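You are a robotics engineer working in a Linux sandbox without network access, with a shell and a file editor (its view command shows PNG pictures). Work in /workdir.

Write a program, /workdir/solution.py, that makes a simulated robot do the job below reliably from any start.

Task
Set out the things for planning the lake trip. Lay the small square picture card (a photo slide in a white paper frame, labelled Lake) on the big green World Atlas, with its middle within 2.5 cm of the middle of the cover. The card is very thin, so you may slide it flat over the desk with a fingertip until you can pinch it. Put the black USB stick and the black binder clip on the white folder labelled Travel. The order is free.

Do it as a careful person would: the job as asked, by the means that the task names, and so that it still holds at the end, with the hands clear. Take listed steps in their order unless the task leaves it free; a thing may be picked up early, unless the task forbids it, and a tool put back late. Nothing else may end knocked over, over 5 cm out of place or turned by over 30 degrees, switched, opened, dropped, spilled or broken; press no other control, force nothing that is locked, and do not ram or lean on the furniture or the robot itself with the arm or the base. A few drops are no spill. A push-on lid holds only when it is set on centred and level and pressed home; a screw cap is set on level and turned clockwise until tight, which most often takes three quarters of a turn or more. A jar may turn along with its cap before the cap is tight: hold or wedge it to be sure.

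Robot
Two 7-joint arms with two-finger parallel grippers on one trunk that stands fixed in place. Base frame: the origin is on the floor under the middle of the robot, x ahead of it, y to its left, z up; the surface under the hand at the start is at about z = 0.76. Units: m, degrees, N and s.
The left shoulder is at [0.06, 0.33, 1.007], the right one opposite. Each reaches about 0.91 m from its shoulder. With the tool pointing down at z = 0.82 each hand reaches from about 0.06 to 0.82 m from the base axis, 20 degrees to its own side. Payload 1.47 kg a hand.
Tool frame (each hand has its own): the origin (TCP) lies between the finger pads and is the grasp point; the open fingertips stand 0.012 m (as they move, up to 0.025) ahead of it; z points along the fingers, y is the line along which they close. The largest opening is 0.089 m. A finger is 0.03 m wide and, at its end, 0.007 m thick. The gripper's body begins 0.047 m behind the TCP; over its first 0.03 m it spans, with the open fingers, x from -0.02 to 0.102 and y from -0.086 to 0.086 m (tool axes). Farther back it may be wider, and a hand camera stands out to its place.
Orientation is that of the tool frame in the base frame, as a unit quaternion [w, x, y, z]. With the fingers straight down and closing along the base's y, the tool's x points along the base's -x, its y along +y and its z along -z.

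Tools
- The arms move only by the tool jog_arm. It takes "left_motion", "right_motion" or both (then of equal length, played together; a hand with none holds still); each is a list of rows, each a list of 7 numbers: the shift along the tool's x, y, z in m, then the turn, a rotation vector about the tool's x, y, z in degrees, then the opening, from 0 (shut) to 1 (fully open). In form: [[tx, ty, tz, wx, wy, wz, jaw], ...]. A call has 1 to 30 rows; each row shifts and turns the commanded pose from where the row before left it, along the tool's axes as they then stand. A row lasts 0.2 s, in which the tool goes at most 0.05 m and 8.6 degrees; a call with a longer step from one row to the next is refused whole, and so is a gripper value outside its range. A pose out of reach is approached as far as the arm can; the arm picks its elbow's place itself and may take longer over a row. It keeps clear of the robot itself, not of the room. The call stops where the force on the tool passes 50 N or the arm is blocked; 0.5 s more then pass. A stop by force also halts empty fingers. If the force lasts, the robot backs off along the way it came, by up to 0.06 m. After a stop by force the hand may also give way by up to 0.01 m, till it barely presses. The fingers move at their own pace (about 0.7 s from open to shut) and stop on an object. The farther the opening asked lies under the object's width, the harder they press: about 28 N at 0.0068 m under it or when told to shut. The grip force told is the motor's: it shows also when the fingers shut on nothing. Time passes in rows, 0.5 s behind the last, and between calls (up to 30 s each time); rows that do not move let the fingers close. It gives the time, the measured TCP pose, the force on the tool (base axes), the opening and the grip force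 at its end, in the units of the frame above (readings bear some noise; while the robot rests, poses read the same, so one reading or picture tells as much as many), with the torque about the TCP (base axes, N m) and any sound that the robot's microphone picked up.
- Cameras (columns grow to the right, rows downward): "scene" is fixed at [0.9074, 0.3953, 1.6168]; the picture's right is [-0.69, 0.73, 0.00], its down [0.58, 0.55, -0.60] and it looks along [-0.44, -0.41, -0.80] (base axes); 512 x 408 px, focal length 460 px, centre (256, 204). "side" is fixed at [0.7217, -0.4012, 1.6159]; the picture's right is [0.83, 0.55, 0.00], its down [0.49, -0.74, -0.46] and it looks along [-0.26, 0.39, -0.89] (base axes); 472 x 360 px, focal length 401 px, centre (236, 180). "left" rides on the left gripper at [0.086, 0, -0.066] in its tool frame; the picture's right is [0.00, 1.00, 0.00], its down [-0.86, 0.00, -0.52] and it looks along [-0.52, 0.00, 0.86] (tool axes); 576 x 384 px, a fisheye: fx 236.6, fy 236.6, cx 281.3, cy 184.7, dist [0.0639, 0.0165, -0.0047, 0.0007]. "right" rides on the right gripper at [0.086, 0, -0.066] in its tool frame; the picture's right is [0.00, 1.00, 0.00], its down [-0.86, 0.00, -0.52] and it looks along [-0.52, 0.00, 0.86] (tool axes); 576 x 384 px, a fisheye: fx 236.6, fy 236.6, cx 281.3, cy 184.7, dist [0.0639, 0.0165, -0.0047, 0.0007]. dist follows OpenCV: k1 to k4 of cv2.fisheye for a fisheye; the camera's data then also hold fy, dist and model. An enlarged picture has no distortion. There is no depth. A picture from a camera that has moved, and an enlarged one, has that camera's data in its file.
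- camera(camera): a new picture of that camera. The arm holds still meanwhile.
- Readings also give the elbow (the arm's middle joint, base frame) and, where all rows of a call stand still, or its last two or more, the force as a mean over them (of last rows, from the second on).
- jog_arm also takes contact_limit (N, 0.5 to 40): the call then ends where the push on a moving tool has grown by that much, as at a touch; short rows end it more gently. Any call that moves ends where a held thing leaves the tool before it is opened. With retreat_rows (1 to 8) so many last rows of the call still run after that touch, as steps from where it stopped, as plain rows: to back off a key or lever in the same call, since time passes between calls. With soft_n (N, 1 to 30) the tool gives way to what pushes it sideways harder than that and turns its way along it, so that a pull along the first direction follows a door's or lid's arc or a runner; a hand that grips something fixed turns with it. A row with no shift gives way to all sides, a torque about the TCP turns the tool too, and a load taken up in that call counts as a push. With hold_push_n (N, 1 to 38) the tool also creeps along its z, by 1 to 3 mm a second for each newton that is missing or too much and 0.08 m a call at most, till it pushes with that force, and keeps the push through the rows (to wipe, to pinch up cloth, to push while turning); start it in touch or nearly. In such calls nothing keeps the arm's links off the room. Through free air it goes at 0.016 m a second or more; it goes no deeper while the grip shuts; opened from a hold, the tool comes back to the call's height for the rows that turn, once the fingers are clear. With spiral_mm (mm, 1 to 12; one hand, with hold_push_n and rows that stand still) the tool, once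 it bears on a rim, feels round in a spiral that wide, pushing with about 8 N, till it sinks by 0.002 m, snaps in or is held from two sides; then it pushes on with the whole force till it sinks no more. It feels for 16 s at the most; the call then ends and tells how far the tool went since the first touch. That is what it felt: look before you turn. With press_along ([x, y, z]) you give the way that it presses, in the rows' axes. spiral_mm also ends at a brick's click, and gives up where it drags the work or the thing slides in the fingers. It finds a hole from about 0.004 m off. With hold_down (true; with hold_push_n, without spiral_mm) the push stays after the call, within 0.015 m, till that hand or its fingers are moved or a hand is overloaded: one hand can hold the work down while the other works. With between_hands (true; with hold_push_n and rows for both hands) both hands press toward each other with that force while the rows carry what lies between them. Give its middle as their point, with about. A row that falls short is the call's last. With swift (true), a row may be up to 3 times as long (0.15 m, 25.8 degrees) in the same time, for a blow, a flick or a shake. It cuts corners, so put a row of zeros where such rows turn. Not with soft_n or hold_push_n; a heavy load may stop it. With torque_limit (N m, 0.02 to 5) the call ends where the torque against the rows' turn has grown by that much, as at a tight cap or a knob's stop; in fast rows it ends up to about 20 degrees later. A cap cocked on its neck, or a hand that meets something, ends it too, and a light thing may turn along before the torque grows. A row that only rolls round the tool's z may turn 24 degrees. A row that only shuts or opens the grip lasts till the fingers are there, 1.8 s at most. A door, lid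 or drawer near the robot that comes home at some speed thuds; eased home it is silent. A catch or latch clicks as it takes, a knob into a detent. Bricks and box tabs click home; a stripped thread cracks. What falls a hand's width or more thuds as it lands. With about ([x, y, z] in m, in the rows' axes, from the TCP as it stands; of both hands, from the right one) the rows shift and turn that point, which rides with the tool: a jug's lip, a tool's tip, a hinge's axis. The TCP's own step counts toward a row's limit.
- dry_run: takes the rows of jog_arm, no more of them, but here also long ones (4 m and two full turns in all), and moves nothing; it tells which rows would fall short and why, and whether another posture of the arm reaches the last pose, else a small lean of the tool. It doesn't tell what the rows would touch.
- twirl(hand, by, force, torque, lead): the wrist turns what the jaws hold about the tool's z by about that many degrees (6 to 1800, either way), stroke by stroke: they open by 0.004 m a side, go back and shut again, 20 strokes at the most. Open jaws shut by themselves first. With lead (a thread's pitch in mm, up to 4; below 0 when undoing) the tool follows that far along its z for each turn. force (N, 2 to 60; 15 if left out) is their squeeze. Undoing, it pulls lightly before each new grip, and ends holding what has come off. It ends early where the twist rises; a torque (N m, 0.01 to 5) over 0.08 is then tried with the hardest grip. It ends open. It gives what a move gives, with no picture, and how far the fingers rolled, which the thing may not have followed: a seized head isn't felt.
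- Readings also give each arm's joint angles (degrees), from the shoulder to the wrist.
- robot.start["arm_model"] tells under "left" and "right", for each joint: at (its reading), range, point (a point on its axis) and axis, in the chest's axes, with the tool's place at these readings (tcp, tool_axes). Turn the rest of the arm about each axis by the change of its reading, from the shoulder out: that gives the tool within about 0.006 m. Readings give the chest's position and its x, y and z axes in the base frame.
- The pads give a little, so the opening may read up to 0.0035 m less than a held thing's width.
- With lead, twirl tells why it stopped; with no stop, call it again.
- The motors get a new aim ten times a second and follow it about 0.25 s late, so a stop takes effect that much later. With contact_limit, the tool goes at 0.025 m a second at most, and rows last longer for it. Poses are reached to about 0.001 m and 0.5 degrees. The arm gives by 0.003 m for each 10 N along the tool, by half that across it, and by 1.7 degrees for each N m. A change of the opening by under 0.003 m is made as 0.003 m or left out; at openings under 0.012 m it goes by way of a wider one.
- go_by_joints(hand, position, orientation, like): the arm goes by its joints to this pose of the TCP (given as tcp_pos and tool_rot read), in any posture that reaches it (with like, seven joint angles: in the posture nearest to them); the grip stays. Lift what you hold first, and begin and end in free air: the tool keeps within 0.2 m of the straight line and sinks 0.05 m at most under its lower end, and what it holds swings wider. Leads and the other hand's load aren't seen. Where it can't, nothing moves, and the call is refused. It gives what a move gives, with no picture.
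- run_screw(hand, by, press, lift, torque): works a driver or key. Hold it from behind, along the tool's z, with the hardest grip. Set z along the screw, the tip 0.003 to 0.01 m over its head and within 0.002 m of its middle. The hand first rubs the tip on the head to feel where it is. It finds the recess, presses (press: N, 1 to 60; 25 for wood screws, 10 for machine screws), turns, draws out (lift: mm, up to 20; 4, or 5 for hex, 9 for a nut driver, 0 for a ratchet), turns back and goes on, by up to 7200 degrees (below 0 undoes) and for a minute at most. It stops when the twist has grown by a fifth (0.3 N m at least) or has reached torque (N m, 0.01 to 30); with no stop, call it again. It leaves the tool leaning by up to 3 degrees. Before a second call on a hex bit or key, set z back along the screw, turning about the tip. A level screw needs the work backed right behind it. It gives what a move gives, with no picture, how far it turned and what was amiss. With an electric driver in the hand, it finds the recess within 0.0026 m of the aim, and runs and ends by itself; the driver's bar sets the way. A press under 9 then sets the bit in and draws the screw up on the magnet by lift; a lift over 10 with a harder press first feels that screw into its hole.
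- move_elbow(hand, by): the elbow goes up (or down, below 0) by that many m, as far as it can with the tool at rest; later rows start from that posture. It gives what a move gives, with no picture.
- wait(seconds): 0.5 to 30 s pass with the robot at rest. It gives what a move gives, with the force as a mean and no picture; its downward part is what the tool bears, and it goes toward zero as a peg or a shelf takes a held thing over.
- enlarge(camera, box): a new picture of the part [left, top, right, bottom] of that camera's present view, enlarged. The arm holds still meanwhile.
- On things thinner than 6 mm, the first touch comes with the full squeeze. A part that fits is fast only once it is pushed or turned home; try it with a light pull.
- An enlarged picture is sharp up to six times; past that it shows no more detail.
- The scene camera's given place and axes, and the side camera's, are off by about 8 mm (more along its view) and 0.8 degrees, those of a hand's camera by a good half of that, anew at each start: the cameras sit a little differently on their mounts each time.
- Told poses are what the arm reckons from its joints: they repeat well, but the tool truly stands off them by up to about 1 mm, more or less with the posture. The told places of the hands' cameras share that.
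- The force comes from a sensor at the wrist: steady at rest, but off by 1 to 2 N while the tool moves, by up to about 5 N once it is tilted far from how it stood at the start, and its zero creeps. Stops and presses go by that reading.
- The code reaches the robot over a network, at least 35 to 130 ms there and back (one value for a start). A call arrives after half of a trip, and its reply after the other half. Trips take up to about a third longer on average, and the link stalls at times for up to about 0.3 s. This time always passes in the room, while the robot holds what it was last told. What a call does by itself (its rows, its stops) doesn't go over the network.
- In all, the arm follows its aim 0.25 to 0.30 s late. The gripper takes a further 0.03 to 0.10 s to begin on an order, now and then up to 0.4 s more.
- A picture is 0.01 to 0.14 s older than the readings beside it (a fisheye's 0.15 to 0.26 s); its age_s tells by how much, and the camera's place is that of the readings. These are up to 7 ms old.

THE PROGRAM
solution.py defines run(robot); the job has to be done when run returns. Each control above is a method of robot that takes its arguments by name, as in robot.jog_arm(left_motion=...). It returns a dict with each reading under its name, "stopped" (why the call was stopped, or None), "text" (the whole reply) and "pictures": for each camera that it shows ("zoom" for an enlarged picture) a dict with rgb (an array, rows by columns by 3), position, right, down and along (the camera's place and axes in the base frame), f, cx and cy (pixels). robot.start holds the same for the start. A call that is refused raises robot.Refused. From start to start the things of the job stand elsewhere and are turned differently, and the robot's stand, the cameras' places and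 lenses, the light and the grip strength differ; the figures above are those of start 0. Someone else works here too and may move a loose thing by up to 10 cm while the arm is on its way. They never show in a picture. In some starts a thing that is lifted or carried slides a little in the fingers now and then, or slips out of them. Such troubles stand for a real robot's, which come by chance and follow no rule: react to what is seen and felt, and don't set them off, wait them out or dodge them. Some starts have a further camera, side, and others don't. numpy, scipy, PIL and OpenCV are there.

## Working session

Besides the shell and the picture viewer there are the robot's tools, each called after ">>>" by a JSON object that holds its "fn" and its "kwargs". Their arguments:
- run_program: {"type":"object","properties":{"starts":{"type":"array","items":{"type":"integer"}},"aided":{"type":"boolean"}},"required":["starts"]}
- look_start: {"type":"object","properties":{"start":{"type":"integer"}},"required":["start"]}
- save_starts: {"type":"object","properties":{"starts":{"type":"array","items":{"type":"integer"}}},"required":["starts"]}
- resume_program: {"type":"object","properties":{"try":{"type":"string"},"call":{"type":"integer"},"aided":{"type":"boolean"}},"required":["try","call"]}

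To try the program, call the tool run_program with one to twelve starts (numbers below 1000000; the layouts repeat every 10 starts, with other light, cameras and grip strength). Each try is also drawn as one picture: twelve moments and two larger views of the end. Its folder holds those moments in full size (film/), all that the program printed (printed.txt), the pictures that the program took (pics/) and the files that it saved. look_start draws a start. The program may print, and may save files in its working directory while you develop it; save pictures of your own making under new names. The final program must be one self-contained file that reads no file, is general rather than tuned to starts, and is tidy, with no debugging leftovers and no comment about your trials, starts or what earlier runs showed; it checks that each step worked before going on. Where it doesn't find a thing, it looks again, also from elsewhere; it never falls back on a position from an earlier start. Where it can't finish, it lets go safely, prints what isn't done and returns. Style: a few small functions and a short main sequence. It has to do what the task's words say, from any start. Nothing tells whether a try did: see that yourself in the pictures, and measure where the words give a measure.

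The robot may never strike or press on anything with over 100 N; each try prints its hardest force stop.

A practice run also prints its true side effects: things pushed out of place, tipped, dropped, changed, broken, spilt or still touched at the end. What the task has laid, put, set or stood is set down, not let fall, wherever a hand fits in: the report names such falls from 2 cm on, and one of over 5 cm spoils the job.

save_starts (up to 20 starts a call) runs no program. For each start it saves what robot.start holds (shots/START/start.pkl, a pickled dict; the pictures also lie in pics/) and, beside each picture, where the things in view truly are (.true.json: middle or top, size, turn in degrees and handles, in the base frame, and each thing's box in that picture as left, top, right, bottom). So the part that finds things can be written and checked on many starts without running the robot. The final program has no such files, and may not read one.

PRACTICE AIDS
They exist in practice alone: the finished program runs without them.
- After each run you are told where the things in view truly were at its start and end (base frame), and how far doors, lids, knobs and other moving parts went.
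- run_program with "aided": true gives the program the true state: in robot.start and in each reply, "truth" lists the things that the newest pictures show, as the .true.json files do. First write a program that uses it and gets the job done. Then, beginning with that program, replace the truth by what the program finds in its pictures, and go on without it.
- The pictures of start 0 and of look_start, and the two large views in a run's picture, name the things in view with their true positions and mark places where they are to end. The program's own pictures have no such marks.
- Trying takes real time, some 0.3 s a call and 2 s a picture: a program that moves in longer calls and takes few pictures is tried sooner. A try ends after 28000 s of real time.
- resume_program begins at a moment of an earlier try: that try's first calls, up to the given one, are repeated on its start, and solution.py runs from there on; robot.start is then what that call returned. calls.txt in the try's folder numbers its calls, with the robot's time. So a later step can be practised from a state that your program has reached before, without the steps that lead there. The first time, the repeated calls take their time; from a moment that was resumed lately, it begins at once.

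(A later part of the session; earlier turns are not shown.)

>>> {"fn": "run_program", "kwargs": {"starts": [7,0,4,33,35,36,39,32,41,48], "aided": true}}

```text
start 7: the program ran to its end; ended at 320 s after 178 calls; force stops 0; side effects: none; picture: runs/015_start7/film.png
truly, at the start (base frame, m): photo slide middle [0.608, 0.008, 0.761], turned -6.0 degrees; book middle [0.47, -0.22, 0.777], turned -90.0 degrees; usb stick middle [0.709, -0.266, 0.764], turned 78.0 degrees; file folder middle [0.7, 0.202, 0.798], turned 58.0 degrees; binder clip middle [0.672, -0.193, 0.768], turned -124.0 degrees; stapled report middle [0.65, 0.22, 0.773], turned -70.0 degrees; file folder middle [0.66, 0.226, 0.781], turned 14.0 degrees; file folder middle [0.62, 0.25, 0.764], turned -30.0 degrees; stapled report middle [0.69, 0.22, 0.79], turned -30.0 degrees; lid middle [0.725, -0.07, 0.844], turned -90.0 degrees; lid middle [0.69, -0.13, 0.799], turned -90.0 degrees; balm jar middle [0.69, -0.13, 0.781], turned -90.0 degrees; monitor middle [0.85, -0.315, 0.975], turned -88.0 degrees; stapled manual middle [0.575, -0.51, 0.763], turned -82.0 degrees; vitamin bottle middle [0.725, -0.07, 0.804], turned -90.0 degrees; letter middle [0.56, -0.545, 0.787], its own corners [[0.423, -0.468, 0.79], [0.451, -0.655, 0.77], [0.697, -0.622, 0.789], [0.668, -0.435, 0.766]], 100% lying open
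truly, at the end (base frame, m): photo slide middle [0.474, -0.228, 0.796], turned -64.0 degrees; book middle [0.47, -0.22, 0.777], turned -90.0 degrees; usb stick middle [0.705, 0.245, 0.807], turned 22.0 degrees; file folder middle [0.7, 0.202, 0.798], turned 58.0 degrees; binder clip middle [0.713, 0.164, 0.811], turned -74.0 degrees; letter middle [0.56, -0.545, 0.787], its own corners [[0.423, -0.468, 0.79], [0.451, -0.655, 0.77], [0.697, -0.622, 0.789], [0.668, -0.435, 0.766]], 100% lying open; stapled manual middle [0.575, -0.51, 0.763], turned -82.0 degrees; keyboard middle [0.595, -0.625, 0.778], turned -52.0 degrees; file folder middle [0.62, 0.25, 0.764], turned -30.0 degrees; file folder middle [0.66, 0.226, 0.781], turned 14.0 degrees; stapled report middle [0.65, 0.22, 0.773], turned -70.0 degrees; keyboard enter key middle [0.635, -0.672, 0.786], slid to -0.0 (shut 0.0, open 0.003); stapled report middle [0.69, 0.22, 0.79], turned -30.0 degrees; monitor middle [0.85, -0.315, 0.975], turned -88.0 degrees
truly, parts that move: computer eject key slides from 0 (shut) to 3 (open) mm: -0 at the start, -0 to -0 on the way, -0 at the end; computer backup key slides from 0 (shut) to 3 (open) mm: -0 at the start, -0 to -0 on the way, -0 at the end; computer power key slides from 0 (shut) to 3 (open) mm: -0 at the start, -0 to -0 on the way, -0 at the end; disc tray slides from 0 (shut) to 140 (open) mm: 0 at the start, 0 to 0 on the way, 0 at the end; keyboard enter key slides from 0 (shut) to 3 (open) mm: -0 at the start, -0 to -0 on the way, -0 at the end; telephone talk key slides from 0 (shut) to 3 (open) mm: -0 at the start, -0 to -0 on the way, -0 at the end; telephone hash key slides from 0 (shut) to 3 (open) mm: -0 at the start, -0 to -0 on the way, -0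 at the end; telephone zero key slides from 0 (shut) to 3 (open) mm: -0 at the start, -0 to -0 on the way, -0 at the end
[319.8] Done.

start 0: the program ran to its end; ended at 293 s after 168 calls; force stops 0; side effects: none; picture: runs/015_start0/film.png
truly, at the start (base frame, m): photo slide middle [0.481, 0.04, 0.761], turned -89.0 degrees; book middle [0.47, -0.17, 0.777], turned -90.0 degrees; usb stick middle [0.66, -0.258, 0.764], turned -61.0 degrees; file folder middle [0.7, 0.252, 0.798], turned 58.0 degrees; binder clip middle [0.684, -0.181, 0.768], turned -128.0 degrees; stapled manual middle [0.575, -0.46, 0.763], turned -82.0 degrees; letter middle [0.56, -0.495, 0.787], its own corners [[0.423, -0.418, 0.79], [0.451, -0.605, 0.77], [0.697, -0.572, 0.789], [0.668, -0.385, 0.766]], 100% lying open; monitor middle [0.85, -0.265, 0.975], turned -88.0 degrees; lid middle [0.725, -0.02, 0.844], turned -90.0 degrees; monitor power key middle [0.811, -0.492, 0.863], slid to -0.0 (shut 0.0, open 0.003); lid middle [0.69, -0.08, 0.799], turned -90.0 degrees; stapled report middle [0.65, 0.27, 0.773], turned -70.0 degrees; keyboard middle [0.595, -0.575, 0.778], turned -52.0 degrees; file folder middle [0.66, 0.276, 0.781], turned 14.0 degrees; file folder middle [0.62, 0.3, 0.764], turned -30.0 degrees; stapled report middle [0.69, 0.27, 0.79], turned -30.0 degrees
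truly, at the end (base frame, m): photo slide middle [0.46, -0.17, 0.796], turned -128.0 degrees; book middle [0.47, -0.17, 0.777], turned -90.0 degrees; usb stick middle [0.699, 0.298, 0.807], turned 27.0 degrees; file folder middle [0.7, 0.252, 0.798], turned 58.0 degrees; binder clip middle [0.708, 0.22, 0.811], turned -70.0 degrees; letter middle [0.56, -0.495, 0.787], its own corners [[0.423, -0.418, 0.79], [0.451, -0.605, 0.77], [0.697, -0.572, 0.789], [0.668, -0.385, 0.766]], 100% lying open; stapled manual middle [0.575, -0.46, 0.763], turned -82.0 degrees; keyboard middle [0.595, -0.575, 0.778], turned -52.0 degrees; file folder middle [0.62, 0.3, 0.764], turned -30.0 degrees; file folder middle [0.66, 0.276, 0.781], turned 14.0 degrees; stapled report middle [0.65, 0.27, 0.773], turned -70.0 degrees; keyboard enter key middle [0.636, -0.622, 0.786], slid to -0.0 (shut 0.0, open 0.003); stapled report middle [0.69, 0.27, 0.79], turned -30.0 degrees; legal pad middle [0.52, -0.73, 0.763], turned 10.0 degrees; keyboard print key middle [0.701, -0.613, 0.786], slid to -0.0 (shut 0.0, open 0.003); monitor power key middle [0.811, -0.492, 0.863], slid to -0.0 (shut 0.0, open 0.003)
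truly, parts that move: monitor power key slides from 0 (shut) to 3 (open) mm: -0 at the start, -0 to -0 on the way, -0 at the end; keyboard enter key slides from 0 (shut) to 3 (open) mm: -0 at the start, -0 to -0 on the way, -0 at the end; keyboard print key slides from 0 (shut) to 3 (open) mm: -0 at the start, -0 to -0 on the way, -0 at the end; computer backup key slides from 0 (shut) to 3 (open) mm: -0 at the start, -0 to -0 on the way, -0 at the end; computer eject key slides from 0 (shut) to 3 (open) mm: -0 at the start, -0 to -0 on the way, -0 at the end; computer power key slides from 0 (shut) to 3 (open) mm: -0 at the start, -0 to -0 on the way, -0 at the end; disc tray slides from 0 (shut) to 140 (open) mm: 0 at the start, 0 to 0 on the way, 0 at the end; telephone talk key slides from 0 (shut) to 3 (open) mm: -0 at the start, -0 to -0 on the way, -0 at the end
[293.3] Done.

start 4: the program ran to its end; ended at 343 s after 188 calls; force stops 0; side effects: none; picture: runs/015_start4/film.png
truly, at the start (base frame, m): photo slide middle [0.342, 0.011, 0.761], turned 32.0 degrees; book middle [0.42, -0.22, 0.777], turned -90.0 degrees; usb stick middle [0.62, -0.373, 0.764], turned -175.0 degrees; file folder middle [0.65, 0.202, 0.798], turned 58.0 degrees; binder clip middle [0.623, -0.282, 0.768], turned -156.0 degrees; lid middle [0.675, -0.07, 0.844], turned -90.0 degrees; stapled report middle [0.6, 0.22, 0.773], turned -70.0 degrees; file folder middle [0.61, 0.226, 0.781], turned 14.0 degrees; file folder middle [0.57, 0.25, 0.764], turned -30.0 degrees; lid middle [0.64, -0.13, 0.799], turned -90.0 degrees; stapled report middle [0.64, 0.22, 0.79], turned -30.0 degrees; monitor middle [0.8, -0.315, 0.975], turned -88.0 degrees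; vitamin bottle middle [0.675, -0.07, 0.804], turned -90.0 degrees; letter middle [0.51, -0.545, 0.787], its own corners [[0.373, -0.468, 0.79], [0.401, -0.655, 0.77], [0.647, -0.622, 0.789], [0.618, -0.435, 0.766]], 100% lying open; stapled manual middle [0.525, -0.51, 0.763], turned -82.0 degrees; balm jar middle [0.64, -0.13, 0.781], turned -90.0 degrees
truly, at the end (base frame, m): photo slide middle [0.419, -0.221, 0.796], turned -26.0 degrees; book middle [0.42, -0.22, 0.777], turned -90.0 degrees; usb stick middle [0.64, 0.242, 0.807], turned -159.0 degrees; file folder middle [0.65, 0.202, 0.798], turned 58.0 degrees; binder clip middle [0.659, 0.167, 0.811], turned -76.0 degrees; letter middle [0.51, -0.545, 0.787], its own corners [[0.373, -0.468, 0.79], [0.401, -0.655, 0.77], [0.647, -0.622, 0.789], [0.618, -0.435, 0.766]], 100% lying open; stapled manual middle [0.525, -0.51, 0.763], turned -82.0 degrees; keyboard middle [0.545, -0.625, 0.778], turned -52.0 degrees; file folder middle [0.57, 0.25, 0.764], turned -30.0 degrees; file folder middle [0.61, 0.226, 0.781], turned 14.0 degrees; stapled report middle [0.6, 0.22, 0.773], turned -70.0 degrees; stapled report middle [0.64, 0.22, 0.79], turned -30.0 degrees; monitor middle [0.8, -0.315, 0.975], turned -88.0 degrees; keyboard enter key middle [0.585, -0.672, 0.786], slid to -0.0 (shut 0.0, open 0.003); keyboard print key middle [0.651, -0.663, 0.786], slid to -0.0 (shut 0.0, open 0.003); lid middle [0.64, -0.13, 0.799], turned -90.0 degrees
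truly, parts that move: computer eject key slides from 0 (shut) to 3 (open) mm: -0 at the start, -0 to -0 on the way, -0 at the end; computer backup key slides from 0 (shut) to 3 (open) mm: -0 at the start, -0 to -0 on the way, -0 at the end; computer power key slides from 0 (shut) to 3 (open) mm: -0 at the start, -0 to -0 on the way, -0 at the end; disc tray slides from 0 (shut) to 140 (open) mm: 0 at the start, 0 to 0 on the way, 0 at the end; keyboard enter key slides from 0 (shut) to 3 (open) mm: -0 at the start, -0 to -0 on the way, -0 at the end; keyboard print key slides from 0 (shut) to 3 (open) mm: -0 at the start, -0 to -0 on the way, -0 at the end; keyboard tray slides from 0 (shut) to 280 (open) mm: 0 at the start, 0 to 0 on the way, 0 at the end; telephone talk key slides from 0 (shut) to 3 (open) mm: -0 at the start, -0 to -0 on the way, -0 at the end
[116.6] Trying again: the USB stick is not in the grip
[343.4] Done.

start 33: the program ran to its end; ended at 319 s after 182 calls; force stops 0; side effects: none; picture: runs/015_start33/film.png
truly, at the start (base frame, m): photo slide middle [0.48, 0.011, 0.761], turned -13.0 degrees; book middle [0.47, -0.22, 0.777], turned -90.0 degrees; usb stick middle [0.668, -0.306, 0.764], turned 67.0 degrees; file folder middle [0.7, 0.202, 0.798], turned 58.0 degrees; binder clip middle [0.672, -0.205, 0.768], turned -32.0 degrees; letter middle [0.56, -0.545, 0.787], its own corners [[0.423, -0.468, 0.79], [0.451, -0.655, 0.77], [0.697, -0.622, 0.789], [0.668, -0.435, 0.766]], 100% lying open; stapled manual middle [0.575, -0.51, 0.763], turned -82.0 degrees; stapled report middle [0.65, 0.22, 0.773], turned -70.0 degrees; file folder middle [0.66, 0.226, 0.781], turned 14.0 degrees; file folder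 middle [0.62, 0.25, 0.764], turned -30.0 degrees; keyboard middle [0.595, -0.625, 0.778], turned -52.0 degrees; stapled report middle [0.69, 0.22, 0.79], turned -30.0 degrees; lid middle [0.69, -0.13, 0.799], turned -90.0 degrees; lid middle [0.725, -0.07, 0.844], turned -90.0 degrees; balm jar middle [0.69, -0.13, 0.781], turned -90.0 degrees; monitor middle [0.85, -0.315, 0.975], turned -88.0 degrees
truly, at the end (base frame, m): photo slide middle [0.476, -0.221, 0.796], turned -77.0 degrees; book middle [0.47, -0.22, 0.777], turned -90.0 degrees; usb stick middle [0.703, 0.249, 0.807], turned 22.0 degrees; file folder middle [0.7, 0.202, 0.798], turned 58.0 degrees; binder clip middle [0.713, 0.169, 0.811], turned -74.0 degrees; letter middle [0.56, -0.545, 0.787], its own corners [[0.423, -0.468, 0.79], [0.451, -0.655, 0.77], [0.697, -0.622, 0.789], [0.668, -0.435, 0.766]], 100% lying open; stapled manual middle [0.575, -0.51, 0.763], turned -82.0 degrees; computer backup key middle [0.687, 0.595, 0.95], slid to -0.0 (shut 0.0, open 0.003); keyboard middle [0.595, -0.625, 0.778], turned -52.0 degrees; file folder middle [0.62, 0.25, 0.764], turned -30.0 degrees; computer power key middle [0.687, 0.67, 0.95], slid to -0.0 (shut 0.0, open 0.003); file folder middle [0.66, 0.226, 0.781], turned 14.0 degrees; stapled report middle [0.65, 0.22, 0.773], turned -70.0 degrees; keyboard enter key middle [0.635, -0.672, 0.786], slid to -0.0 (shut 0.0, open 0.003); stapled report middle [0.69, 0.22, 0.79], turned -30.0 degrees; monitor middle [0.85, -0.315, 0.975], turned -88.0 degrees
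truly, parts that move: computer eject key slides from 0 (shut) to 3 (open) mm: -0 at the start, -0 to -0 on the way, -0 at the end; computer backup key slides from 0 (shut) to 3 (open) mm: -0 at the start, -0 to -0 on the way, -0 at the end; computer power key slides from 0 (shut) to 3 (open) mm: -0 at the start, -0 to -0 on the way, -0 at the end; disc tray slides from 0 (shut) to 140 (open) mm: 0 at the start, 0 to 0 on the way, 0 at the end; keyboard enter key slides from 0 (shut) to 3 (open) mm: -0 at the start, -0 to -0 on the way, -0 at the end; telephone talk key slides from 0 (shut) to 3 (open) mm: -0 at the start, -0 to -0 on the way, -0 at the end; telephone hash key slides from 0 (shut) to 3 (open) mm: -0 at the start, -0 to -0 on the way, -0 at the end; telephone zero key slides from 0 (shut) to 3 (open) mm: -0 at the start, -0 to -0 on the way, -0 at the end
[106.2] Trying again: the USB stick is no longer under the hand
[319.3] Done.

start 35: the program ran to its end; ended at 340 s after 204 calls; force stops 1, the hardest at 50 N; side effects: none; picture: runs/015_start35/film.png
truly, at the start (base frame, m): photo slide middle [0.455, 0.007, 0.761], turned 42.0 degrees; book middle [0.42, -0.22, 0.777], turned -90.0 degrees; usb stick middle [0.63, -0.354, 0.764], turned 107.0 degrees; file folder middle [0.65, 0.202, 0.798], turned 58.0 degrees; binder clip middle [0.62, -0.22, 0.768], turned -70.0 degrees; letter middle [0.51, -0.545, 0.787], its own corners [[0.373, -0.468, 0.79], [0.401, -0.655, 0.77], [0.647, -0.622, 0.789], [0.618, -0.435, 0.766]], 100% lying open; stapled manual middle [0.525, -0.51, 0.763], turned -82.0 degrees; monitor middle [0.8, -0.315, 0.975], turned -88.0 degrees; lid middle [0.675, -0.07, 0.844], turned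 -90.0 degrees; stapled report middle [0.6, 0.22, 0.773], turned -70.0 degrees; keyboard middle [0.545, -0.625, 0.778], turned -52.0 degrees; file folder middle [0.61, 0.226, 0.781], turned 14.0 degrees; stapled report middle [0.64, 0.22, 0.79], turned -30.0 degrees; file folder middle [0.57, 0.25, 0.764], turned -30.0 degrees; lid middle [0.64, -0.13, 0.799], turned -90.0 degrees; balm jar middle [0.64, -0.13, 0.781], turned -90.0 degrees
truly, at the end (base frame, m): photo slide middle [0.421, -0.217, 0.796], turned -18.0 degrees; book middle [0.42, -0.22, 0.777], turned -90.0 degrees; usb stick middle [0.637, 0.24, 0.807], turned -158.0 degrees; file folder middle [0.65, 0.202, 0.798], turned 58.0 degrees; binder clip middle [0.66, 0.166, 0.811], turned -76.0 degrees; computer eject key middle [0.637, 0.58, 1.003], slid to -0.0 (shut 0.0, open 0.003); letter middle [0.51, -0.545, 0.787], its own corners [[0.373, -0.468, 0.79], [0.401, -0.655, 0.77], [0.647, -0.622, 0.789], [0.618, -0.435, 0.766]], 100% lying open; computer backup key middle [0.637, 0.595, 0.95], slid to -0.0 (shut 0.0, open 0.003); stapled manual middle [0.525, -0.51, 0.763], turned -82.0 degrees; keyboard middle [0.545, -0.625, 0.778], turned -52.0 degrees; computer power key middle [0.637, 0.67, 0.95], slid to -0.0 (shut 0.0, open 0.003); file folder middle [0.57, 0.25, 0.764], turned -30.0 degrees; disc tray middle [0.695, 0.63, 1.031], slid to 0.0 (shut 0.0, open 0.14); file folder middle [0.61, 0.226, 0.781], turned 14.0 degrees; stapled report middle [0.6, 0.22, 0.773], turned -70.0 degrees; monitor middle [0.8, -0.315, 0.975], turned -88.0 degrees
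truly, parts that move: computer eject key slides from 0 (shut) to 3 (open) mm: -0 at the start, -0 to -0 on the way, -0 at the end; computer backup key slides from 0 (shut) to 3 (open) mm: -0 at the start, -0 to -0 on the way, -0 at the end; computer power key slides from 0 (shut) to 3 (open) mm: -0 at the start, -0 to -0 on the way, -0 at the end; disc tray slides from 0 (shut) to 140 (open) mm: 0 at the start, 0 to 0 on the way, 0 at the end; keyboard enter key slides from 0 (shut) to 3 (open) mm: -0 at the start, -0 to -0 on the way, -0 at the end; keyboard print key slides from 0 (shut) to 3 (open) mm: -0 at the start, -0 to -0 on the way, -0 at the end; keyboard tray slides from 0 (shut) to 280 (open) mm: 0 at the start, 0 to 0 on the way, 0 at the end; telephone talk key slides from 0 (shut) to 3 (open) mm: -0 at the start, -0 to -0 on the way, -0 at the end
[97.0] Trying again: the USB stick is no longer under the hand
[340.5] Done.

start 36: the program ran to its end; ended at 283 s after 160 calls; force stops 0; side effects: none; picture: runs/015_start36/film.png
truly, at the start (base frame, m): photo slide middle [0.496, 0.108, 0.761], turned -125.0 degrees; book middle [0.47, -0.12, 0.777], turned -90.0 degrees; usb stick middle [0.694, -0.144, 0.764], turned -53.0 degrees; file folder middle [0.7, 0.302, 0.798], turned 58.0 degrees; binder clip middle [0.656, 0.07, 0.768], turned -77.0 degrees; lid middle [0.69, -0.03, 0.799], turned -90.0 degrees; balm jar middle [0.69, -0.03, 0.781], turned -90.0 degrees; stapled manual middle [0.575, -0.41, 0.763], turned -82.0 degrees; letter middle [0.56, -0.445, 0.787], its own corners [[0.423, -0.368, 0.79], [0.451, -0.555, 0.77], [0.697, -0.522, 0.789], [0.668, -0.335, 0.766]], 100% lying open; lid middle [0.725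, 0.03, 0.844], turned -90.0 degrees; monitor middle [0.85, -0.215, 0.975], turned -88.0 degrees; stapled report middle [0.65, 0.32, 0.773], turned -70.0 degrees; vitamin bottle middle [0.725, 0.03, 0.804], turned -90.0 degrees; file folder middle [0.66, 0.326, 0.781], turned 14.0 degrees; file folder middle [0.62, 0.35, 0.764], turned -30.0 degrees; stapled report middle [0.69, 0.32, 0.79], turned -30.0 degrees
truly, at the end (base frame, m): photo slide middle [0.472, -0.118, 0.796], turned 176.0 degrees; book middle [0.47, -0.12, 0.777], turned -90.0 degrees; usb stick middle [0.704, 0.343, 0.807], turned 31.0 degrees; file folder middle [0.7, 0.302, 0.798], turned 58.0 degrees; binder clip middle [0.713, 0.267, 0.811], turned -65.0 degrees; letter middle [0.56, -0.445, 0.787], its own corners [[0.423, -0.368, 0.79], [0.451, -0.555, 0.77], [0.697, -0.522, 0.789], [0.668, -0.335, 0.766]], 100% lying open; stapled manual middle [0.575, -0.41, 0.763], turned -82.0 degrees; keyboard middle [0.595, -0.525, 0.778], turned -52.0 degrees; file folder middle [0.62, 0.35, 0.764], turned -30.0 degrees; file folder middle [0.66, 0.326, 0.781], turned 14.0 degrees; keyboard enter key middle [0.635, -0.572, 0.786], slid to -0.0 (shut 0.0, open 0.003); stapled report middle [0.65, 0.32, 0.773], turned -70.0 degrees; computer eject key middle [0.687, 0.68, 1.003], slid to -0.0 (shut 0.0, open 0.003); stapled report middle [0.69, 0.32, 0.79], turned -30.0 degrees; legal pad middle [0.52, -0.68, 0.763], turned 10.0 degrees; computer backup key middle [0.687, 0.695, 0.95], slid to -0.0 (shut 0.0, open 0.003)
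truly, parts that move: computer eject key slides from 0 (shut) to 3 (open) mm: -0 at the start, -0 to -0 on the way, -0 at the end; keyboard enter key slides from 0 (shut) to 3 (open) mm: -0 at the start, -0 to -0 on the way, -0 at the end; computer backup key slides from 0 (shut) to 3 (open) mm: -0 at the start, -0 to -0 on the way, -0 at the end; keyboard print key slides from 0 (shut) to 3 (open) mm: -0 at the start, -0 to -0 on the way, -0 at the end; telephone talk key slides from 0 (shut) to 3 (open) mm: -0 at the start, -0 to -0 on the way, -0 at the end; telephone hash key slides from 0 (shut) to 3 (open) mm: -0 at the start, -0 to -0 on the way, -0 at the end; telephone erase key slides from 0 (shut) to 3 (open) mm: -0 at the start, -0 to -0 on the way, -0 at the end; keyboard tray slides from 0 (shut) to 280 (open) mm: 0 at the start, 0 to 0 on the way, 0 at the end
[283.0] Done.

start 39: the program ran to its end; ended at 359 s after 195 calls; force stops 0; side effects: none; picture: runs/015_start39/film.png
truly, at the start (base frame, m): photo slide middle [0.553, -0.021, 0.761], turned -95.0 degrees; book middle [0.47, -0.22, 0.777], turned -90.0 degrees; usb stick middle [0.714, -0.338, 0.764], turned -78.0 degrees; file folder middle [0.7, 0.202, 0.798], turned 58.0 degrees; binder clip middle [0.67, -0.22, 0.768], turned -70.0 degrees; monitor middle [0.85, -0.315, 0.975], turned -88.0 degrees; stapled manual middle [0.575, -0.51, 0.763], turned -82.0 degrees; letter middle [0.56, -0.545, 0.787], its own corners [[0.423, -0.468, 0.79], [0.451, -0.655, 0.77], [0.697, -0.622, 0.789], [0.668, -0.435, 0.766]], 100% lying open; lid middle [0.69, -0.13, 0.799], turned -90.0 degrees; balm jar middle [0.69, -0.13, 0.781], turned -90.0 degrees; lid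 middle [0.725, -0.07, 0.844], turned -90.0 degrees; stapled report middle [0.65, 0.22, 0.773], turned -70.0 degrees; file folder middle [0.66, 0.226, 0.781], turned 14.0 degrees; file folder middle [0.62, 0.25, 0.764], turned -30.0 degrees; stapled report middle [0.69, 0.22, 0.79], turned -30.0 degrees; monitor power key middle [0.811, -0.542, 0.863], slid to -0.0 (shut 0.0, open 0.003)
truly, at the end (base frame, m): photo slide middle [0.467, -0.223, 0.796], turned -176.0 degrees; book middle [0.47, -0.22, 0.777], turned -90.0 degrees; usb stick middle [0.697, 0.243, 0.807], turned 22.0 degrees; file folder middle [0.7, 0.202, 0.798], turned 58.0 degrees; binder clip middle [0.709, 0.169, 0.811], turned -75.0 degrees; letter middle [0.56, -0.545, 0.787], its own corners [[0.423, -0.468, 0.79], [0.451, -0.655, 0.77], [0.697, -0.622, 0.789], [0.668, -0.435, 0.766]], 100% lying open; computer eject key middle [0.687, 0.58, 1.003], slid to -0.0 (shut 0.0, open 0.003); stapled manual middle [0.575, -0.51, 0.763], turned -82.0 degrees; computer backup key middle [0.687, 0.595, 0.95], slid to -0.0 (shut 0.0, open 0.003); keyboard middle [0.595, -0.625, 0.778], turned -52.0 degrees; file folder middle [0.62, 0.25, 0.764], turned -30.0 degrees; computer power key middle [0.687, 0.67, 0.95], slid to -0.0 (shut 0.0, open 0.003); file folder middle [0.66, 0.226, 0.781], turned 14.0 degrees; stapled report middle [0.65, 0.22, 0.773], turned -70.0 degrees; keyboard enter key middle [0.635, -0.672, 0.786], slid to -0.0 (shut 0.0, open 0.003); stapled report middle [0.69, 0.22, 0.79], turned -30.0 degrees
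truly, parts that move: monitor power key slides from 0 (shut) to 3 (open) mm: -0 at the start, -0 to -0 on the way, -0 at the end; computer eject key slides from 0 (shut) to 3 (open) mm: -0 at the start, -0 to -0 on the way, -0 at the end; computer backup key slides from 0 (shut) to 3 (open) mm: -0 at the start, -0 to -0 on the way, -0 at the end; computer power key slides from 0 (shut) to 3 (open) mm: -0 at the start, -0 to -0 on the way, -0 at the end; disc tray slides from 0 (shut) to 140 (open) mm: 0 at the start, 0 to 0 on the way, 0 at the end; keyboard enter key slides from 0 (shut) to 3 (open) mm: -0 at the start, -0 to -0 on the way, -0 at the end; telephone talk key slides from 0 (shut) to 3 (open) mm: -0 at the start, -0 to -0 on the way, -0 at the end; telephone hash key slides from 0 (shut) to 3 (open) mm: -0 at the start, -0 to -0 on the way, -0 at the end
[359.4] Done.

start 32: the program ran to its end; ended at 418 s after 230 calls; force stops 0; side effects: none; picture: runs/015_start32/film.png
truly, at the start (base frame, m): photo slide middle [0.496, 0.021, 0.761], turned 60.0 degrees; book middle [0.42, -0.22, 0.777], turned -90.0 degrees; usb stick middle [0.617, -0.356, 0.764], turned 153.0 degrees; file folder middle [0.65, 0.202, 0.798], turned 58.0 degrees; binder clip middle [0.608, -0.253, 0.768], turned -23.0 degrees; stapled report middle [0.6, 0.22, 0.773], turned -70.0 degrees; file folder middle [0.61, 0.226, 0.781], turned 14.0 degrees; letter middle [0.51, -0.545, 0.787], its own corners [[0.373, -0.468, 0.79], [0.401, -0.655, 0.77], [0.647, -0.622, 0.789], [0.618, -0.435, 0.766]], 100% lying open; file folder middle [0.57, 0.25, 0.764], turned -30.0 degrees; stapled manual middle [0.525, -0.51, 0.763], turned -82.0 degrees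; stapled report middle [0.64, 0.22, 0.79], turned -30.0 degrees; lid middle [0.675, -0.07, 0.844], turned -90.0 degrees; monitor middle [0.8, -0.315, 0.975], turned -88.0 degrees; vitamin bottle middle [0.675, -0.07, 0.804], turned -90.0 degrees; lid middle [0.77, -0.01, 0.879], turned -90.0 degrees; lid middle [0.64, -0.13, 0.799], turned -90.0 degrees
truly, at the end (base frame, m): photo slide middle [0.42, -0.221, 0.796], turned -7.0 degrees; book middle [0.42, -0.22, 0.777], turned -90.0 degrees; usb stick middle [0.637, 0.244, 0.807], turned -158.0 degrees; file folder middle [0.65, 0.202, 0.798], turned 58.0 degrees; binder clip middle [0.658, 0.17, 0.811], turned -76.0 degrees; computer eject key middle [0.637, 0.58, 1.003], slid to -0.0 (shut 0.0, open 0.003); letter middle [0.51, -0.545, 0.787], its own corners [[0.373, -0.468, 0.79], [0.401, -0.655, 0.77], [0.647, -0.622, 0.789], [0.618, -0.435, 0.766]], 100% lying open; computer backup key middle [0.637, 0.595, 0.95], slid to -0.0 (shut 0.0, open 0.003); stapled manual middle [0.525, -0.51, 0.763], turned -82.0 degrees; keyboard middle [0.545, -0.625, 0.778], turned -52.0 degrees; computer power key middle [0.637, 0.67, 0.95], slid to -0.0 (shut 0.0, open 0.003); file folder middle [0.57, 0.25, 0.764], turned -30.0 degrees; disc tray middle [0.695, 0.63, 1.031], slid to 0.0 (shut 0.0, open 0.14); file folder middle [0.61, 0.226, 0.781], turned 14.0 degrees; stapled report middle [0.6, 0.22, 0.773], turned -70.0 degrees; monitor middle [0.8, -0.315, 0.975], turned -88.0 degrees
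truly, parts that move: computer eject key slides from 0 (shut) to 3 (open) mm: -0 at the start, -0 to -0 on the way, -0 at the end; computer backup key slides from 0 (shut) to 3 (open) mm: -0 at the start, -0 to -0 on the way, -0 at the end; computer power key slides from 0 (shut) to 3 (open) mm: -0 at the start, -0 to -0 on the way, -0 at the end; disc tray slides from 0 (shut) to 140 (open) mm: 0 at the start, 0 to 0 on the way, 0 at the end; keyboard tray slides from 0 (shut) to 280 (open) mm: 0 at the start, 0 to 0 on the way, 0 at the end; keyboard enter key slides from 0 (shut) to 3 (open) mm: -0 at the start, -0 to -0 on the way, -0 at the end; keyboard print key slides from 0 (shut) to 3 (open) mm: -0 at the start, -0 to -0 on the way, -0 at the end; telephone talk key slides from 0 (shut) to 3 (open) mm: -0 at the start, -0 to -0 on the way, -0 at the end
[78.6] Trying again: the right hand was stopped on its way
[143.2] Trying again: the left hand was stopped on its way
[417.6] Done.

start 41: the program ran to its end; ended at 119 s after 86 calls; force stops 0; side effects: none; picture: runs/015_start41/film.png
truly, at the start (base frame, m): photo slide middle [0.34, 0.181, 0.761], turned -105.0 degrees; book middle [0.42, -0.17, 0.777], turned -90.0 degrees; usb stick middle [0.624, -0.292, 0.764], turned 82.0 degrees; file folder middle [0.65, 0.252, 0.798], turned 58.0 degrees; binder clip middle [0.616, -0.155, 0.768], turned -29.0 degrees; lid middle [0.64, -0.08, 0.799], turned -90.0 degrees; lid middle [0.675, -0.02, 0.844], turned -90.0 degrees; stapled report middle [0.6, 0.27, 0.773], turned -70.0 degrees; file folder middle [0.61, 0.276, 0.781], turned 14.0 degrees; monitor middle [0.8, -0.265, 0.975], turned -88.0 degrees; balm jar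 middle [0.64, -0.08, 0.781], turned -90.0 degrees; file folder middle [0.57, 0.3, 0.764], turned -30.0 degrees; stapled report middle [0.64, 0.27, 0.79], turned -30.0 degrees; stapled manual middle [0.525, -0.46, 0.763], turned -82.0 degrees; letter middle [0.51, -0.495, 0.787], its own corners [[0.373, -0.418, 0.79], [0.401, -0.605, 0.77], [0.647, -0.572, 0.789], [0.618, -0.385, 0.766]], 100% lying open; vitamin bottle middle [0.675, -0.02, 0.804], turned -90.0 degrees
truly, at the end (base frame, m): photo slide middle [0.34, 0.181, 0.761], turned -105.0 degrees; book middle [0.42, -0.17, 0.777], turned -90.0 degrees; usb stick middle [0.624, -0.292, 0.764], turned 82.0 degrees; file folder middle [0.65, 0.252, 0.798], turned 58.0 degrees; binder clip middle [0.616, -0.155, 0.768], turned -29.0 degrees; letter middle [0.51, -0.495, 0.787], its own corners [[0.373, -0.418, 0.79], [0.401, -0.605, 0.77], [0.647, -0.572, 0.789], [0.618, -0.385, 0.766]], 100% lying open; stapled manual middle [0.525, -0.46, 0.763], turned -82.0 degrees; computer eject key middle [0.637, 0.63, 1.003], slid to -0.0 (shut 0.0, open 0.003); keyboard middle [0.545, -0.575, 0.778], turned -52.0 degrees; computer backup key middle [0.637, 0.645, 0.95], slid to -0.0 (shut 0.0, open 0.003); file folder middle [0.57, 0.3, 0.764], turned -30.0 degrees; file folder middle [0.61, 0.276, 0.781], turned 14.0 degrees; stapled report middle [0.6, 0.27, 0.773], turned -70.0 degrees; keyboard enter key middle [0.585, -0.622, 0.786], slid to -0.0 (shut 0.0, open 0.003); stapled report middle [0.64, 0.27, 0.79], turned -30.0 degrees; computer power key middle [0.637, 0.72, 0.95], slid to -0.0 (shut 0.0, open 0.003)
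truly, parts that move: computer eject key slides from 0 (shut) to 3 (open) mm: -0 at the start, -0 to -0 on the way, -0 at the end; computer backup key slides from 0 (shut) to 3 (open) mm: -0 at the start, -0 to -0 on the way, -0 at the end; keyboard enter key slides from 0 (shut) to 3 (open) mm: -0 at the start, -0 to -0 on the way, -0 at the end; computer power key slides from 0 (shut) to 3 (open) mm: -0 at the start, -0 to -0 on the way, -0 at the end; disc tray slides from 0 (shut) to 140 (open) mm: 0 at the start, 0 to 0 on the way, 0 at the end
[17.6] Trying again: the World Atlas is not in sight
[34.2] Trying again: the World Atlas is not in sight
[50.4] Trying again: the World Atlas is not in sight
[66.3] Trying again: the World Atlas is not in sight
[84.1] Trying again: the World Atlas is not in sight
[100.1] Trying again: the World Atlas is not in sight
[115.3] Trying again: the World Atlas is not in sight
[118.6] Not done: the USB stick on the Travel folder; the binder clip on the Travel folder; the Lake slide on the World Atlas

start 48: the program ran to its end; ended at 293 s after 172 calls; force stops 0; side effects: none; picture: runs/015_start48/film.png
truly, at the start (base frame, m): photo slide middle [0.402, 0.008, 0.761], turned -153.0 degrees; book middle [0.47, -0.22, 0.777], turned -90.0 degrees; usb stick middle [0.713, -0.347, 0.764], turned -78.0 degrees; file folder middle [0.7, 0.202, 0.798], turned 58.0 degrees; binder clip middle [0.67, -0.22, 0.768], turned -70.0 degrees; lid middle [0.69, -0.13, 0.799], turned -90.0 degrees; stapled manual middle [0.575, -0.51, 0.763], turned -82.0 degrees; balm jar middle [0.69, -0.13, 0.781], turned -90.0 degrees; letter middle [0.56, -0.545, 0.787], its own corners [[0.423, -0.468, 0.79],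 [0.451, -0.655, 0.77], [0.697, -0.622, 0.789], [0.668, -0.435, 0.766]], 100% lying open; lid middle [0.725, -0.07, 0.844], turned -90.0 degrees; monitor middle [0.85, -0.315, 0.975], turned -88.0 degrees; vitamin bottle middle [0.725, -0.07, 0.804], turned -90.0 degrees; stapled report middle [0.65, 0.22, 0.773], turned -70.0 degrees; file folder middle [0.62, 0.25, 0.764], turned -30.0 degrees; file folder middle [0.66, 0.226, 0.781], turned 14.0 degrees; stapled report middle [0.69, 0.22, 0.79], turned -30.0 degrees
truly, at the end (base frame, m): photo slide middle [0.469, -0.219, 0.796], turned 148.0 degrees; book middle [0.47, -0.22, 0.777], turned -90.0 degrees; usb stick middle [0.699, 0.249, 0.807], turned 23.0 degrees; file folder middle [0.7, 0.202, 0.798], turned 58.0 degrees; binder clip middle [0.708, 0.17, 0.811], turned -74.0 degrees; letter middle [0.56, -0.545, 0.787], its own corners [[0.423, -0.468, 0.79], [0.451, -0.655, 0.77], [0.697, -0.622, 0.789], [0.668, -0.435, 0.766]], 100% lying open; stapled manual middle [0.575, -0.51, 0.763], turned -82.0 degrees; computer backup key middle [0.687, 0.595, 0.95], slid to -0.0 (shut 0.0, open 0.003); keyboard middle [0.595, -0.625, 0.778], turned -52.0 degrees; file folder middle [0.62, 0.25, 0.764], turned -30.0 degrees; computer power key middle [0.687, 0.67, 0.95], slid to -0.0 (shut 0.0, open 0.003); file folder middle [0.66, 0.226, 0.781], turned 14.0 degrees; stapled report middle [0.65, 0.22, 0.773], turned -70.0 degrees; keyboard enter key middle [0.635, -0.672, 0.786], slid to -0.0 (shut 0.0, open 0.003); stapled report middle [0.69, 0.22, 0.79], turned -30.0 degrees; monitor middle [0.85, -0.315, 0.975], turned -88.0 degrees
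truly, parts that move: computer eject key slides from 0 (shut) to 3 (open) mm: -0 at the start, -0 to -0 on the way, -0 at the end; computer backup key slides from 0 (shut) to 3 (open) mm: -0 at the start, -0 to -0 on the way, -0 at the end; computer power key slides from 0 (shut) to 3 (open) mm: -0 at the start, -0 to -0 on the way, -0 at the end; disc tray slides from 0 (shut) to 140 (open) mm: 0 at the start, 0 to 0 on the way, 0 at the end; keyboard enter key slides from 0 (shut) to 3 (open) mm: -0 at the start, -0 to -0 on the way, -0 at the end; keyboard print key slides from 0 (shut) to 3 (open) mm: -0 at the start, -0 to -0 on the way, -0 at the end; telephone talk key slides from 0 (shut) to 3 (open) mm: -0 at the start, -0 to -0 on the way, -0 at the end; telephone hash key slides from 0 (shut) to 3 (open) mm: -0 at the start, -0 to -0 on the way, -0 at the end
[292.8] Done.
```

```bash
cd /workdir; head -24 runs/015_start41/log.txt | cut -c1-160; grep -hE "World Atlas" runs/01[35]_*/log.txt | awk '{print $5,$6}' | sort | uniq -c | sort -k2 | tail -40; for s in 4 35 32; do echo == $s; grep -B7 -A6 -E "PRINT Try|passed its" runs/015_start$s/log.txt | cut -c1-175; done
```

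```text
1 t=2.2 L park<home p=[0.3996 0.4205 1.0298] F=[ 0.1  0.3 -0.4] w=0.0888 q=[27, -31, -34, 130, -17, 77, -136]
2 t=3.8 L swing<home<get_ready p=[0.3998 0.4204 1.0303] F=[-0.2  0.2 -0.4] w=0.0888 q=[-13, -25, -1, 130, 0, 74, -150]
3 t=5.4 R park<home p=[ 0.3994 -0.4201  1.0297] F=[ 0.2 -0.2 -0.2] w=0.0888 q=[63, -55, -52, 127, -40, 92, -126]
4 t=7.7 R swing<home<get_ready p=[ 0.4    -0.4199  1.0297] F=[ 0.2  0.  -0.1] w=0.0888 q=[-14, -24, -1, 130, 0, 74, -150]
5 t=9.7 R move<hover p=[ 0.3895 -0.1703  1.0997] F=[ 0.  -0.2 -0.6] w=0.0888 q=[5, -23, 16, 117, 6, 85, -151]
   LOC pic1 World Atlas score=0.41 xy=[ 0.4095 -0.1635] z=0.760 yaw=0 ERR=[-10.5   6.5] 0
   LOC pic1 World Atlas (weak) score=0.31 xy=[ 0.417 -0.276] z=0.760 yaw=0 ERR=[  -3. -106.] 0
8 t=12.6 R move<hover p=[ 0.3998 -0.3182  1.0998] F=[-0.1  0.1 -0.2] w=0.0888 q=[-6, -26, 6, 120, 2, 86, -148]
   LOC pic2 World Atlas score=0.42 xy=[ 0.411 -0.173] z=0.760 yaw=-0 ERR=[-9. -3.] -0
11 t=16.5 R move<hover p=[0.3922 0.0359 1.1004] F=[0.4 0.  0.1] w=0.0888 q=[16, 4, 33, 91, -2, 86, -145]
   LOC pic3 World Atlas score=0.40 xy=[ 0.408 -0.16 ] z=0.760 yaw=90 ERR=[-12.  10.] -0
PRINT Trying again: the World Atlas is not in sight
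14 t=18.6 L swing<home<get_ready p=[0.3996 0.4203 1.0301] F=[-0.4  0.  -0.3] w=0.0888 q=[-13, -25, -2, 131, -1, 74, -150]
15 t=22.4 R park<home p=[ 0.3984 -0.4189  1.0302] F=[ 0.1  0.  -0.1] w=0.0888 q=[-14, -25, -1, 130, 0, 75, -146]
16 t=24.0 R swing<home<get_ready p=[ 0.4007 -0.4199  1.0303] F=[0.  0.2 0.1] w=0.0888 q=[-13, -25, -1, 130, -1, 74, -149]
17 t=26.0 R move<hover p=[ 0.3902 -0.1713  1.1004] F=[ 0.4 -0.5 -0.2] w=0.0888 q=[5, -22, 16, 116, 6, 86, -152]
   LOC pic4 World Atlas score=0.40 xy=[ 0.408  -0.1635] z=0.760 yaw=-0 ERR=[-12.    6.5] -0
   LOC pic4 World Atlas (weak) score=0.31 xy=[ 0.417 -0.276] z=0.760 yaw=0 ERR=[  -3. -106.] 0
20 t=28.7 R move<hover p=[ 0.3998 -0.3179  1.1   ] F=[ 0.  -0.2  0.4] w=0.0888 q=[-6, -26, 6, 120, 2, 86, -148]
   LOC pic5 World Atlas score=0.40 xy=[ 0.411 -0.173] z=0.760 yaw=-1 ERR=[-9. -3.] -1
23 t=33.2 R move<hover p=[0.3924 0.0342 1.1011] F=[ 0.4 -0.1  0.1] w=0.0888 q=[16, 4, 33, 91, -2, 86, -145]
   LOC pic6 World Atlas score=0.39 xy=[ 0.408 -0.16 ] z=0.760 yaw=90 ERR=[-12.  10.] -0
PRINT Trying again: the World Atlas is not in sight
26 t=35.3 L swing<home<get_ready p=[0.3998 0.4199 1.03  ] F=[-0.5  0.3 -0.1] w=0.0888 q=[-13, -25, -2, 131, -1, 74, -150]
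      3 (weak) score=0.30
      7 (weak) score=0.31
      2 USB stick
      7 World Atlas
      2 score=0.39 xy=[
      5 score=0.40 xy=[
     12 score=0.41 xy=[
      2 score=0.42 xy=[
      1 score=0.64 xy=[
      1 score=0.69 xy=[
      2 score=0.70 xy=[
      2 score=0.71 xy=[
      1 score=0.73 xy=[
      2 score=0.74 xy=[
      3 score=0.75 xy=[
     12 score=0.76 xy=[
      4 score=0.77 xy=[
      5 score=0.78 xy=[
     18 score=0.79 xy=[
      6 score=0.80 xy=[
      2 score=0.81 xy=[
      1 score=0.82 xy=[
== 4
62 t=106.4 L move<hover p=[ 0.3395 -0.2195  0.9294] F=[0.4 0.4 0.2] w=0.0269 q=[46, 32, 23, 82, -13, 68, -58]
63 t=109.4 L move<hover p=[ 0.34   -0.2192  0.8696] F=[0.2 0.4 0.5] w=0.0269 q=[46, 36, 22, 86, -15, 61, -56]
   LOC pic15 USB stick score=0.76 xy=[ 0.3398 -0.2199] z=0.795 yaw=231 ERR=[-0.6 -1.3] 0
   black [-0.26  0.17  0.36]
   LOC pic15 binder clip (weak) score=0.38 xy=[ 0.337  -0.2241] z=0.795 yaw=320 ERR=[-279.2   42.8] 26
66 t=115.4 L touch<pick p=[ 0.3397 -0.2197  0.8219] F=[0.4 0.9 0.1] w=0.0269 q=[46, 40, 22, 88, -16, 56, -56]
67 t=116.6 L grip<pick<advance_to_folder p=[ 0.3397 -0.2197  0.8218] F=[0.  0.9 0. ] w=0.0 q=[46, 40, 22, 88, -16, 56, -56]
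PRINT Trying again: the USB stick is not in the grip
68 t=117.8 L lift<let_go p=[ 0.3396 -0.2189  0.9294] F=[0.5 0.4 0.2] w=0.0 q=[46, 33, 24, 81, -14, 70, -58]
69 t=120.7 L move<hover p=[ 0.3399 -0.2206  0.9311] F=[-0.1  0.   0.5] w=0.0 q=[36, 36, 39, 80, -23, 72, -137]
   LOC pic16 USB stick (weak) score=0.30 xy=[ 0.3104 -0.1905] z=0.795 yaw=208 ERR=[  0.8 -12.7] -20
72 t=122.7 L move<hover p=[ 0.34   -0.2194  0.9598] F=[ 0.2  0.4 -0.2] w=0.0 q=[36, 35, 39, 78, -22, 75, -138]
   LOC pic17 USB stick score=0.62 xy=[ 0.3083 -0.1793] z=0.795 yaw=228 ERR=[-1.3 -1.5] 0
   black [-0.25  0.14  0.18]
== 35
   black [-0.16  0.16  0.19]
   LOC pic14 binder clip score=0.42 xy=[ 0.3405 -0.2211] z=0.795 yaw=262 ERR=[-264.     4.5] -118
   LOC pic14 binder clip score=0.41 xy=[ 0.3303 -0.2186] z=0.795 yaw=264 ERR=[-274.2    7. ] -116
   LOC pic14 binder clip (weak) score=0.30 xy=[ 0.3457 -0.2305] z=0.795 yaw=164 ERR=[-258.8   -4.9] -36
58 t=91.7 L grip<advance_to_folder p=[ 0.3387 -0.2217  0.9316] F=[0.1 0.1 0.2] w=0.0267 q=[37, 36, 37, 80, -22, 71, -137]
59 t=93.0 L move<hover p=[ 0.3388 -0.2217  0.929 ] F=[-0.1 -0.1  0.1] w=0.0267 q=[39, 35, 33, 81, -19, 70, -114]
60 t=96.0 L move<hover p=[ 0.3377 -0.2224  0.8704] F=[0.1 0.2 0. ] w=0.0267 q=[39, 38, 32, 86, -22, 63, -112]
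PRINT Trying again: the USB stick is no longer under the hand
63 t=98.1 L lift<let_go p=[ 0.3372 -0.2228  0.9297] F=[0.1 0.2 0. ] w=0.0267 q=[39, 35, 33, 80, -20, 70, -113]
64 t=99.5 L move<hover p=[ 0.3389 -0.2221  0.9299] F=[ 0.1  0.2 -0.1] w=0.0267 q=[36, 36, 38, 80, -22, 72, -138]
67 t=101.5 L move<hover p=[ 0.3381 -0.2219  0.9599] F=[ 0.1  0.  -0.2] w=0.0267 q=[37, 35, 38, 77, -22, 76, -138]
   LOC pic17 USB stick score=0.59 xy=[ 0.3373 -0.1238] z=0.795 yaw=167 ERR=[ 0.4 -1.5] -2
   black [-0.14  0.14  0.25]
   LOC pic17 binder clip score=0.44 xy=[ 0.3387 -0.129 ] z=0.795 yaw=262 ERR=[-265.8   96.6] -118
--
140 t=245.1 L lift<slide p=[0.3296 0.01   0.7944] F=[-0.1 -0.1  0.1] w=0.0 q=[-4, 14, 53, 139, -20, 34, -116]
141 t=246.2 L move<hover p=[0.3302 0.009  0.835 ] F=[-0.5  0.   0.3] w=0.0 q=[-9, 6, 59, 138, -8, 40, -124]
   LOC pic27 Lake slide score=0.93 xy=[0.3257 0.0077] z=0.760 yaw=41 ERR=[ 0.7 -0.3] 0
144 t=248.1 L move<hover p=[0.3343 0.0079 0.8343] F=[-0.2  0.  -0.1] w=0.0 q=[-10, 7, 59, 137, -8, 40, -124]
   LOC pic28 Lake slide score=0.93 xy=[0.3261 0.0077] z=0.760 yaw=41 ERR=[ 1.1 -0.3] 0
147 t=254.1 L touch<slide p=[0.3344 0.0078 0.7859] F=[-0.5  0.   0.8] w=0.0 q=[-2, 17, 50, 138, -23, 34, -114] STOP stopped in row 21 (left hand): the force on the tool change
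148 t=255.2 L slide<draw_to_edge<advance_to_atlas p=[0.3345 0.0076 0.7857] F=[-2.6  2.5  8.5] w=0.0 q=[-2, 17, 50, 138, -23, 34, -114]
149 t=256.5 L slide<draw_to_edge p=[0.3326 0.0086 0.7861] F=[-0.2 -0.2  0.1] w=0.0 q=[-3, 16, 51, 138, -23, 33, -114] STOP stopped in row 2 (left hand): the force on the tool 
150 t=258.1 L lift<slide p=[0.3334 0.0086 0.7976] F=[-0.3  0.1 -0.2] w=0.0 q=[-5, 14, 53, 138, -20, 35, -116]
151 t=259.0 L move<hover p=[0.3307 0.0093 0.8352] F=[-0.3 -0.1  0.1] w=0.0 q=[-10, 5, 60, 138, -7, 39, -125]
   LOC pic29 Lake slide score=0.93 xy=[0.3254 0.0077] z=0.760 yaw=41 ERR=[ 0.4 -0.3] 0
154 t=261.0 L move<hover p=[0.335  0.0081 0.835 ] F=[0.5 0.1 0.2] w=0.0 q=[-10, 7, 59, 137, -9, 41, -124]
   LOC pic30 Lake slide score=0.93 xy=[0.3254 0.0074] z=0.760 yaw=41 ERR=[ 0.4 -0.6] 0
157 t=267.2 L touch<slide p=[0.3341 0.0077 0.7859] F=[-0.8  0.5  1.9] w=0.0 q=[-3, 17, 51, 137, -24, 34, -113] STOP stopped in row 22 (left hand): the force on the tool change
== 32
   black [0.08 0.13 0.07]
   LOC pic13 binder clip score=0.40 xy=[ 0.6304 -0.3637] z=0.760 yaw=66 ERR=[ 28.8 -95.5] -1
   LOC pic13 binder clip (weak) score=0.38 xy=[ 0.6143 -0.356 ] z=0.760 yaw=244 ERR=[ 12.7 -87.8] -3
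47 t=72.9 R touch<pick p=[ 0.6216 -0.3593  0.7866] F=[-0.1 -0.4  0.1] w=0.0267 q=[-6, 31, 3, 106, -2, 43, -155]
48 t=74.0 R grip<pick<advance_to_folder p=[ 0.6216 -0.3593  0.7867] F=[ 0.  -0.4  0.2] w=0.018 q=[-6, 31, 3, 106, -2, 43, -155]
49 t=75.5 R move<set_down p=[ 0.6221 -0.3593  0.8355] F=[ 0.  -0.3 -0.5] w=0.018 q=[-6, 26, 4, 105, -2, 49, -155]
50 t=78.6 R move<set_down p=[ 0.339  -0.2207  0.8368] F=[ 0.1 -0.2 -0.2] w=0.0 q=[7, -21, 16, 161, 8, 40, -156] STOP stopped in row 13 (right hand): the held thing left the to
PRINT Trying again: the right hand was stopped on its way
51 t=79.9 R lift<let_go p=[ 0.3385 -0.221   0.9309] F=[ 0.2 -0.3 -0.1] w=0.0 q=[9, -33, 12, 152, 7, 60, -156]
52 t=82.7 R park<take p=[ 0.4008 -0.4195  1.0293] F=[ 0.  -0.1 -0.1] w=0.0 q=[-11, -25, -3, 131, -2, 74, -148]
53 t=86.7 L move<hover p=[ 0.3396 -0.2215  0.9297] F=[ 1.2 -0.1  0.7] w=0.0887 q=[37, 36, 38, 80, -23, 72, -137]
56 t=89.0 L move<hover p=[ 0.3397 -0.2205  0.9598] F=[ 0.6 -0.1  0.2] w=0.0887 q=[36, 35, 38, 77, -21, 75, -138]
   LOC pic15 USB stick score=0.59 xy=[ 0.4013 -0.2497] z=0.795 yaw=166 ERR=[-0.5  0.8] -1
   black [-0.07  0.15  0.12]
--
   black [-0.13  0.16  0.3 ]
   LOC pic18 binder clip score=0.42 xy=[ 0.34   -0.2216] z=0.795 yaw=262 ERR=[-261.6   46.5] -165
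   LOC pic18 binder clip (weak) score=0.38 xy=[ 0.3302 -0.2192] z=0.795 yaw=84 ERR=[-271.4   49. ] 17
82 t=139.6 L touch<pick p=[ 0.3392 -0.2211  0.8213] F=[-0.1 -0.2  0.3] w=0.0267 q=[39, 42, 31, 88, -24, 57, -112]
83 t=140.7 L grip<pick<advance_to_folder p=[ 0.3394 -0.221   0.8215] F=[0.1 0.2 0.5] w=0.018 q=[39, 42, 31, 88, -24, 57, -112]
84 t=141.8 L move<set_down p=[ 0.3395 -0.2212  0.8439] F=[-0.1 -0.4  0.4] w=0.018 q=[39, 40, 32, 87, -23, 60, -112]
85 t=143.2 L move<set_down p=[ 0.3962 -0.1825  0.8447] F=[-0.2 -0.3  0.4] w=0.0 q=[32, 39, 32, 88, -23, 59, -120] STOP stopped in row 4 (left hand): the held thing left the to
PRINT Trying again: the left hand was stopped on its way
86 t=144.4 L lift<let_go p=[ 0.3961 -0.1824  0.9298] F=[ 0.4 -0.1  0.3] w=0.0 q=[32, 34, 34, 82, -20, 70, -122]
   LOC pic19 USB stick score=0.51 xy=[ 0.4001 -0.1629] z=0.795 yaw=183 ERR=[42.1 46.2] 12
   LOC pic19 USB stick (weak) score=0.47 xy=[ 0.3857 -0.1636] z=0.795 yaw=0 ERR=[27.8 45.5] 9
89 t=147.2 L move<hover p=[ 0.3965 -0.1823  0.9608] F=[ 0.3 -0.4  0.4] w=0.0 q=[30, 34, 38, 78, -21, 75, -138]
   LOC pic20 USB stick score=0.63 xy=[ 0.3574 -0.2081] z=0.795 yaw=170 ERR=[-0.6  1. ] -1
   black [-0.08  0.16  0.13]
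```

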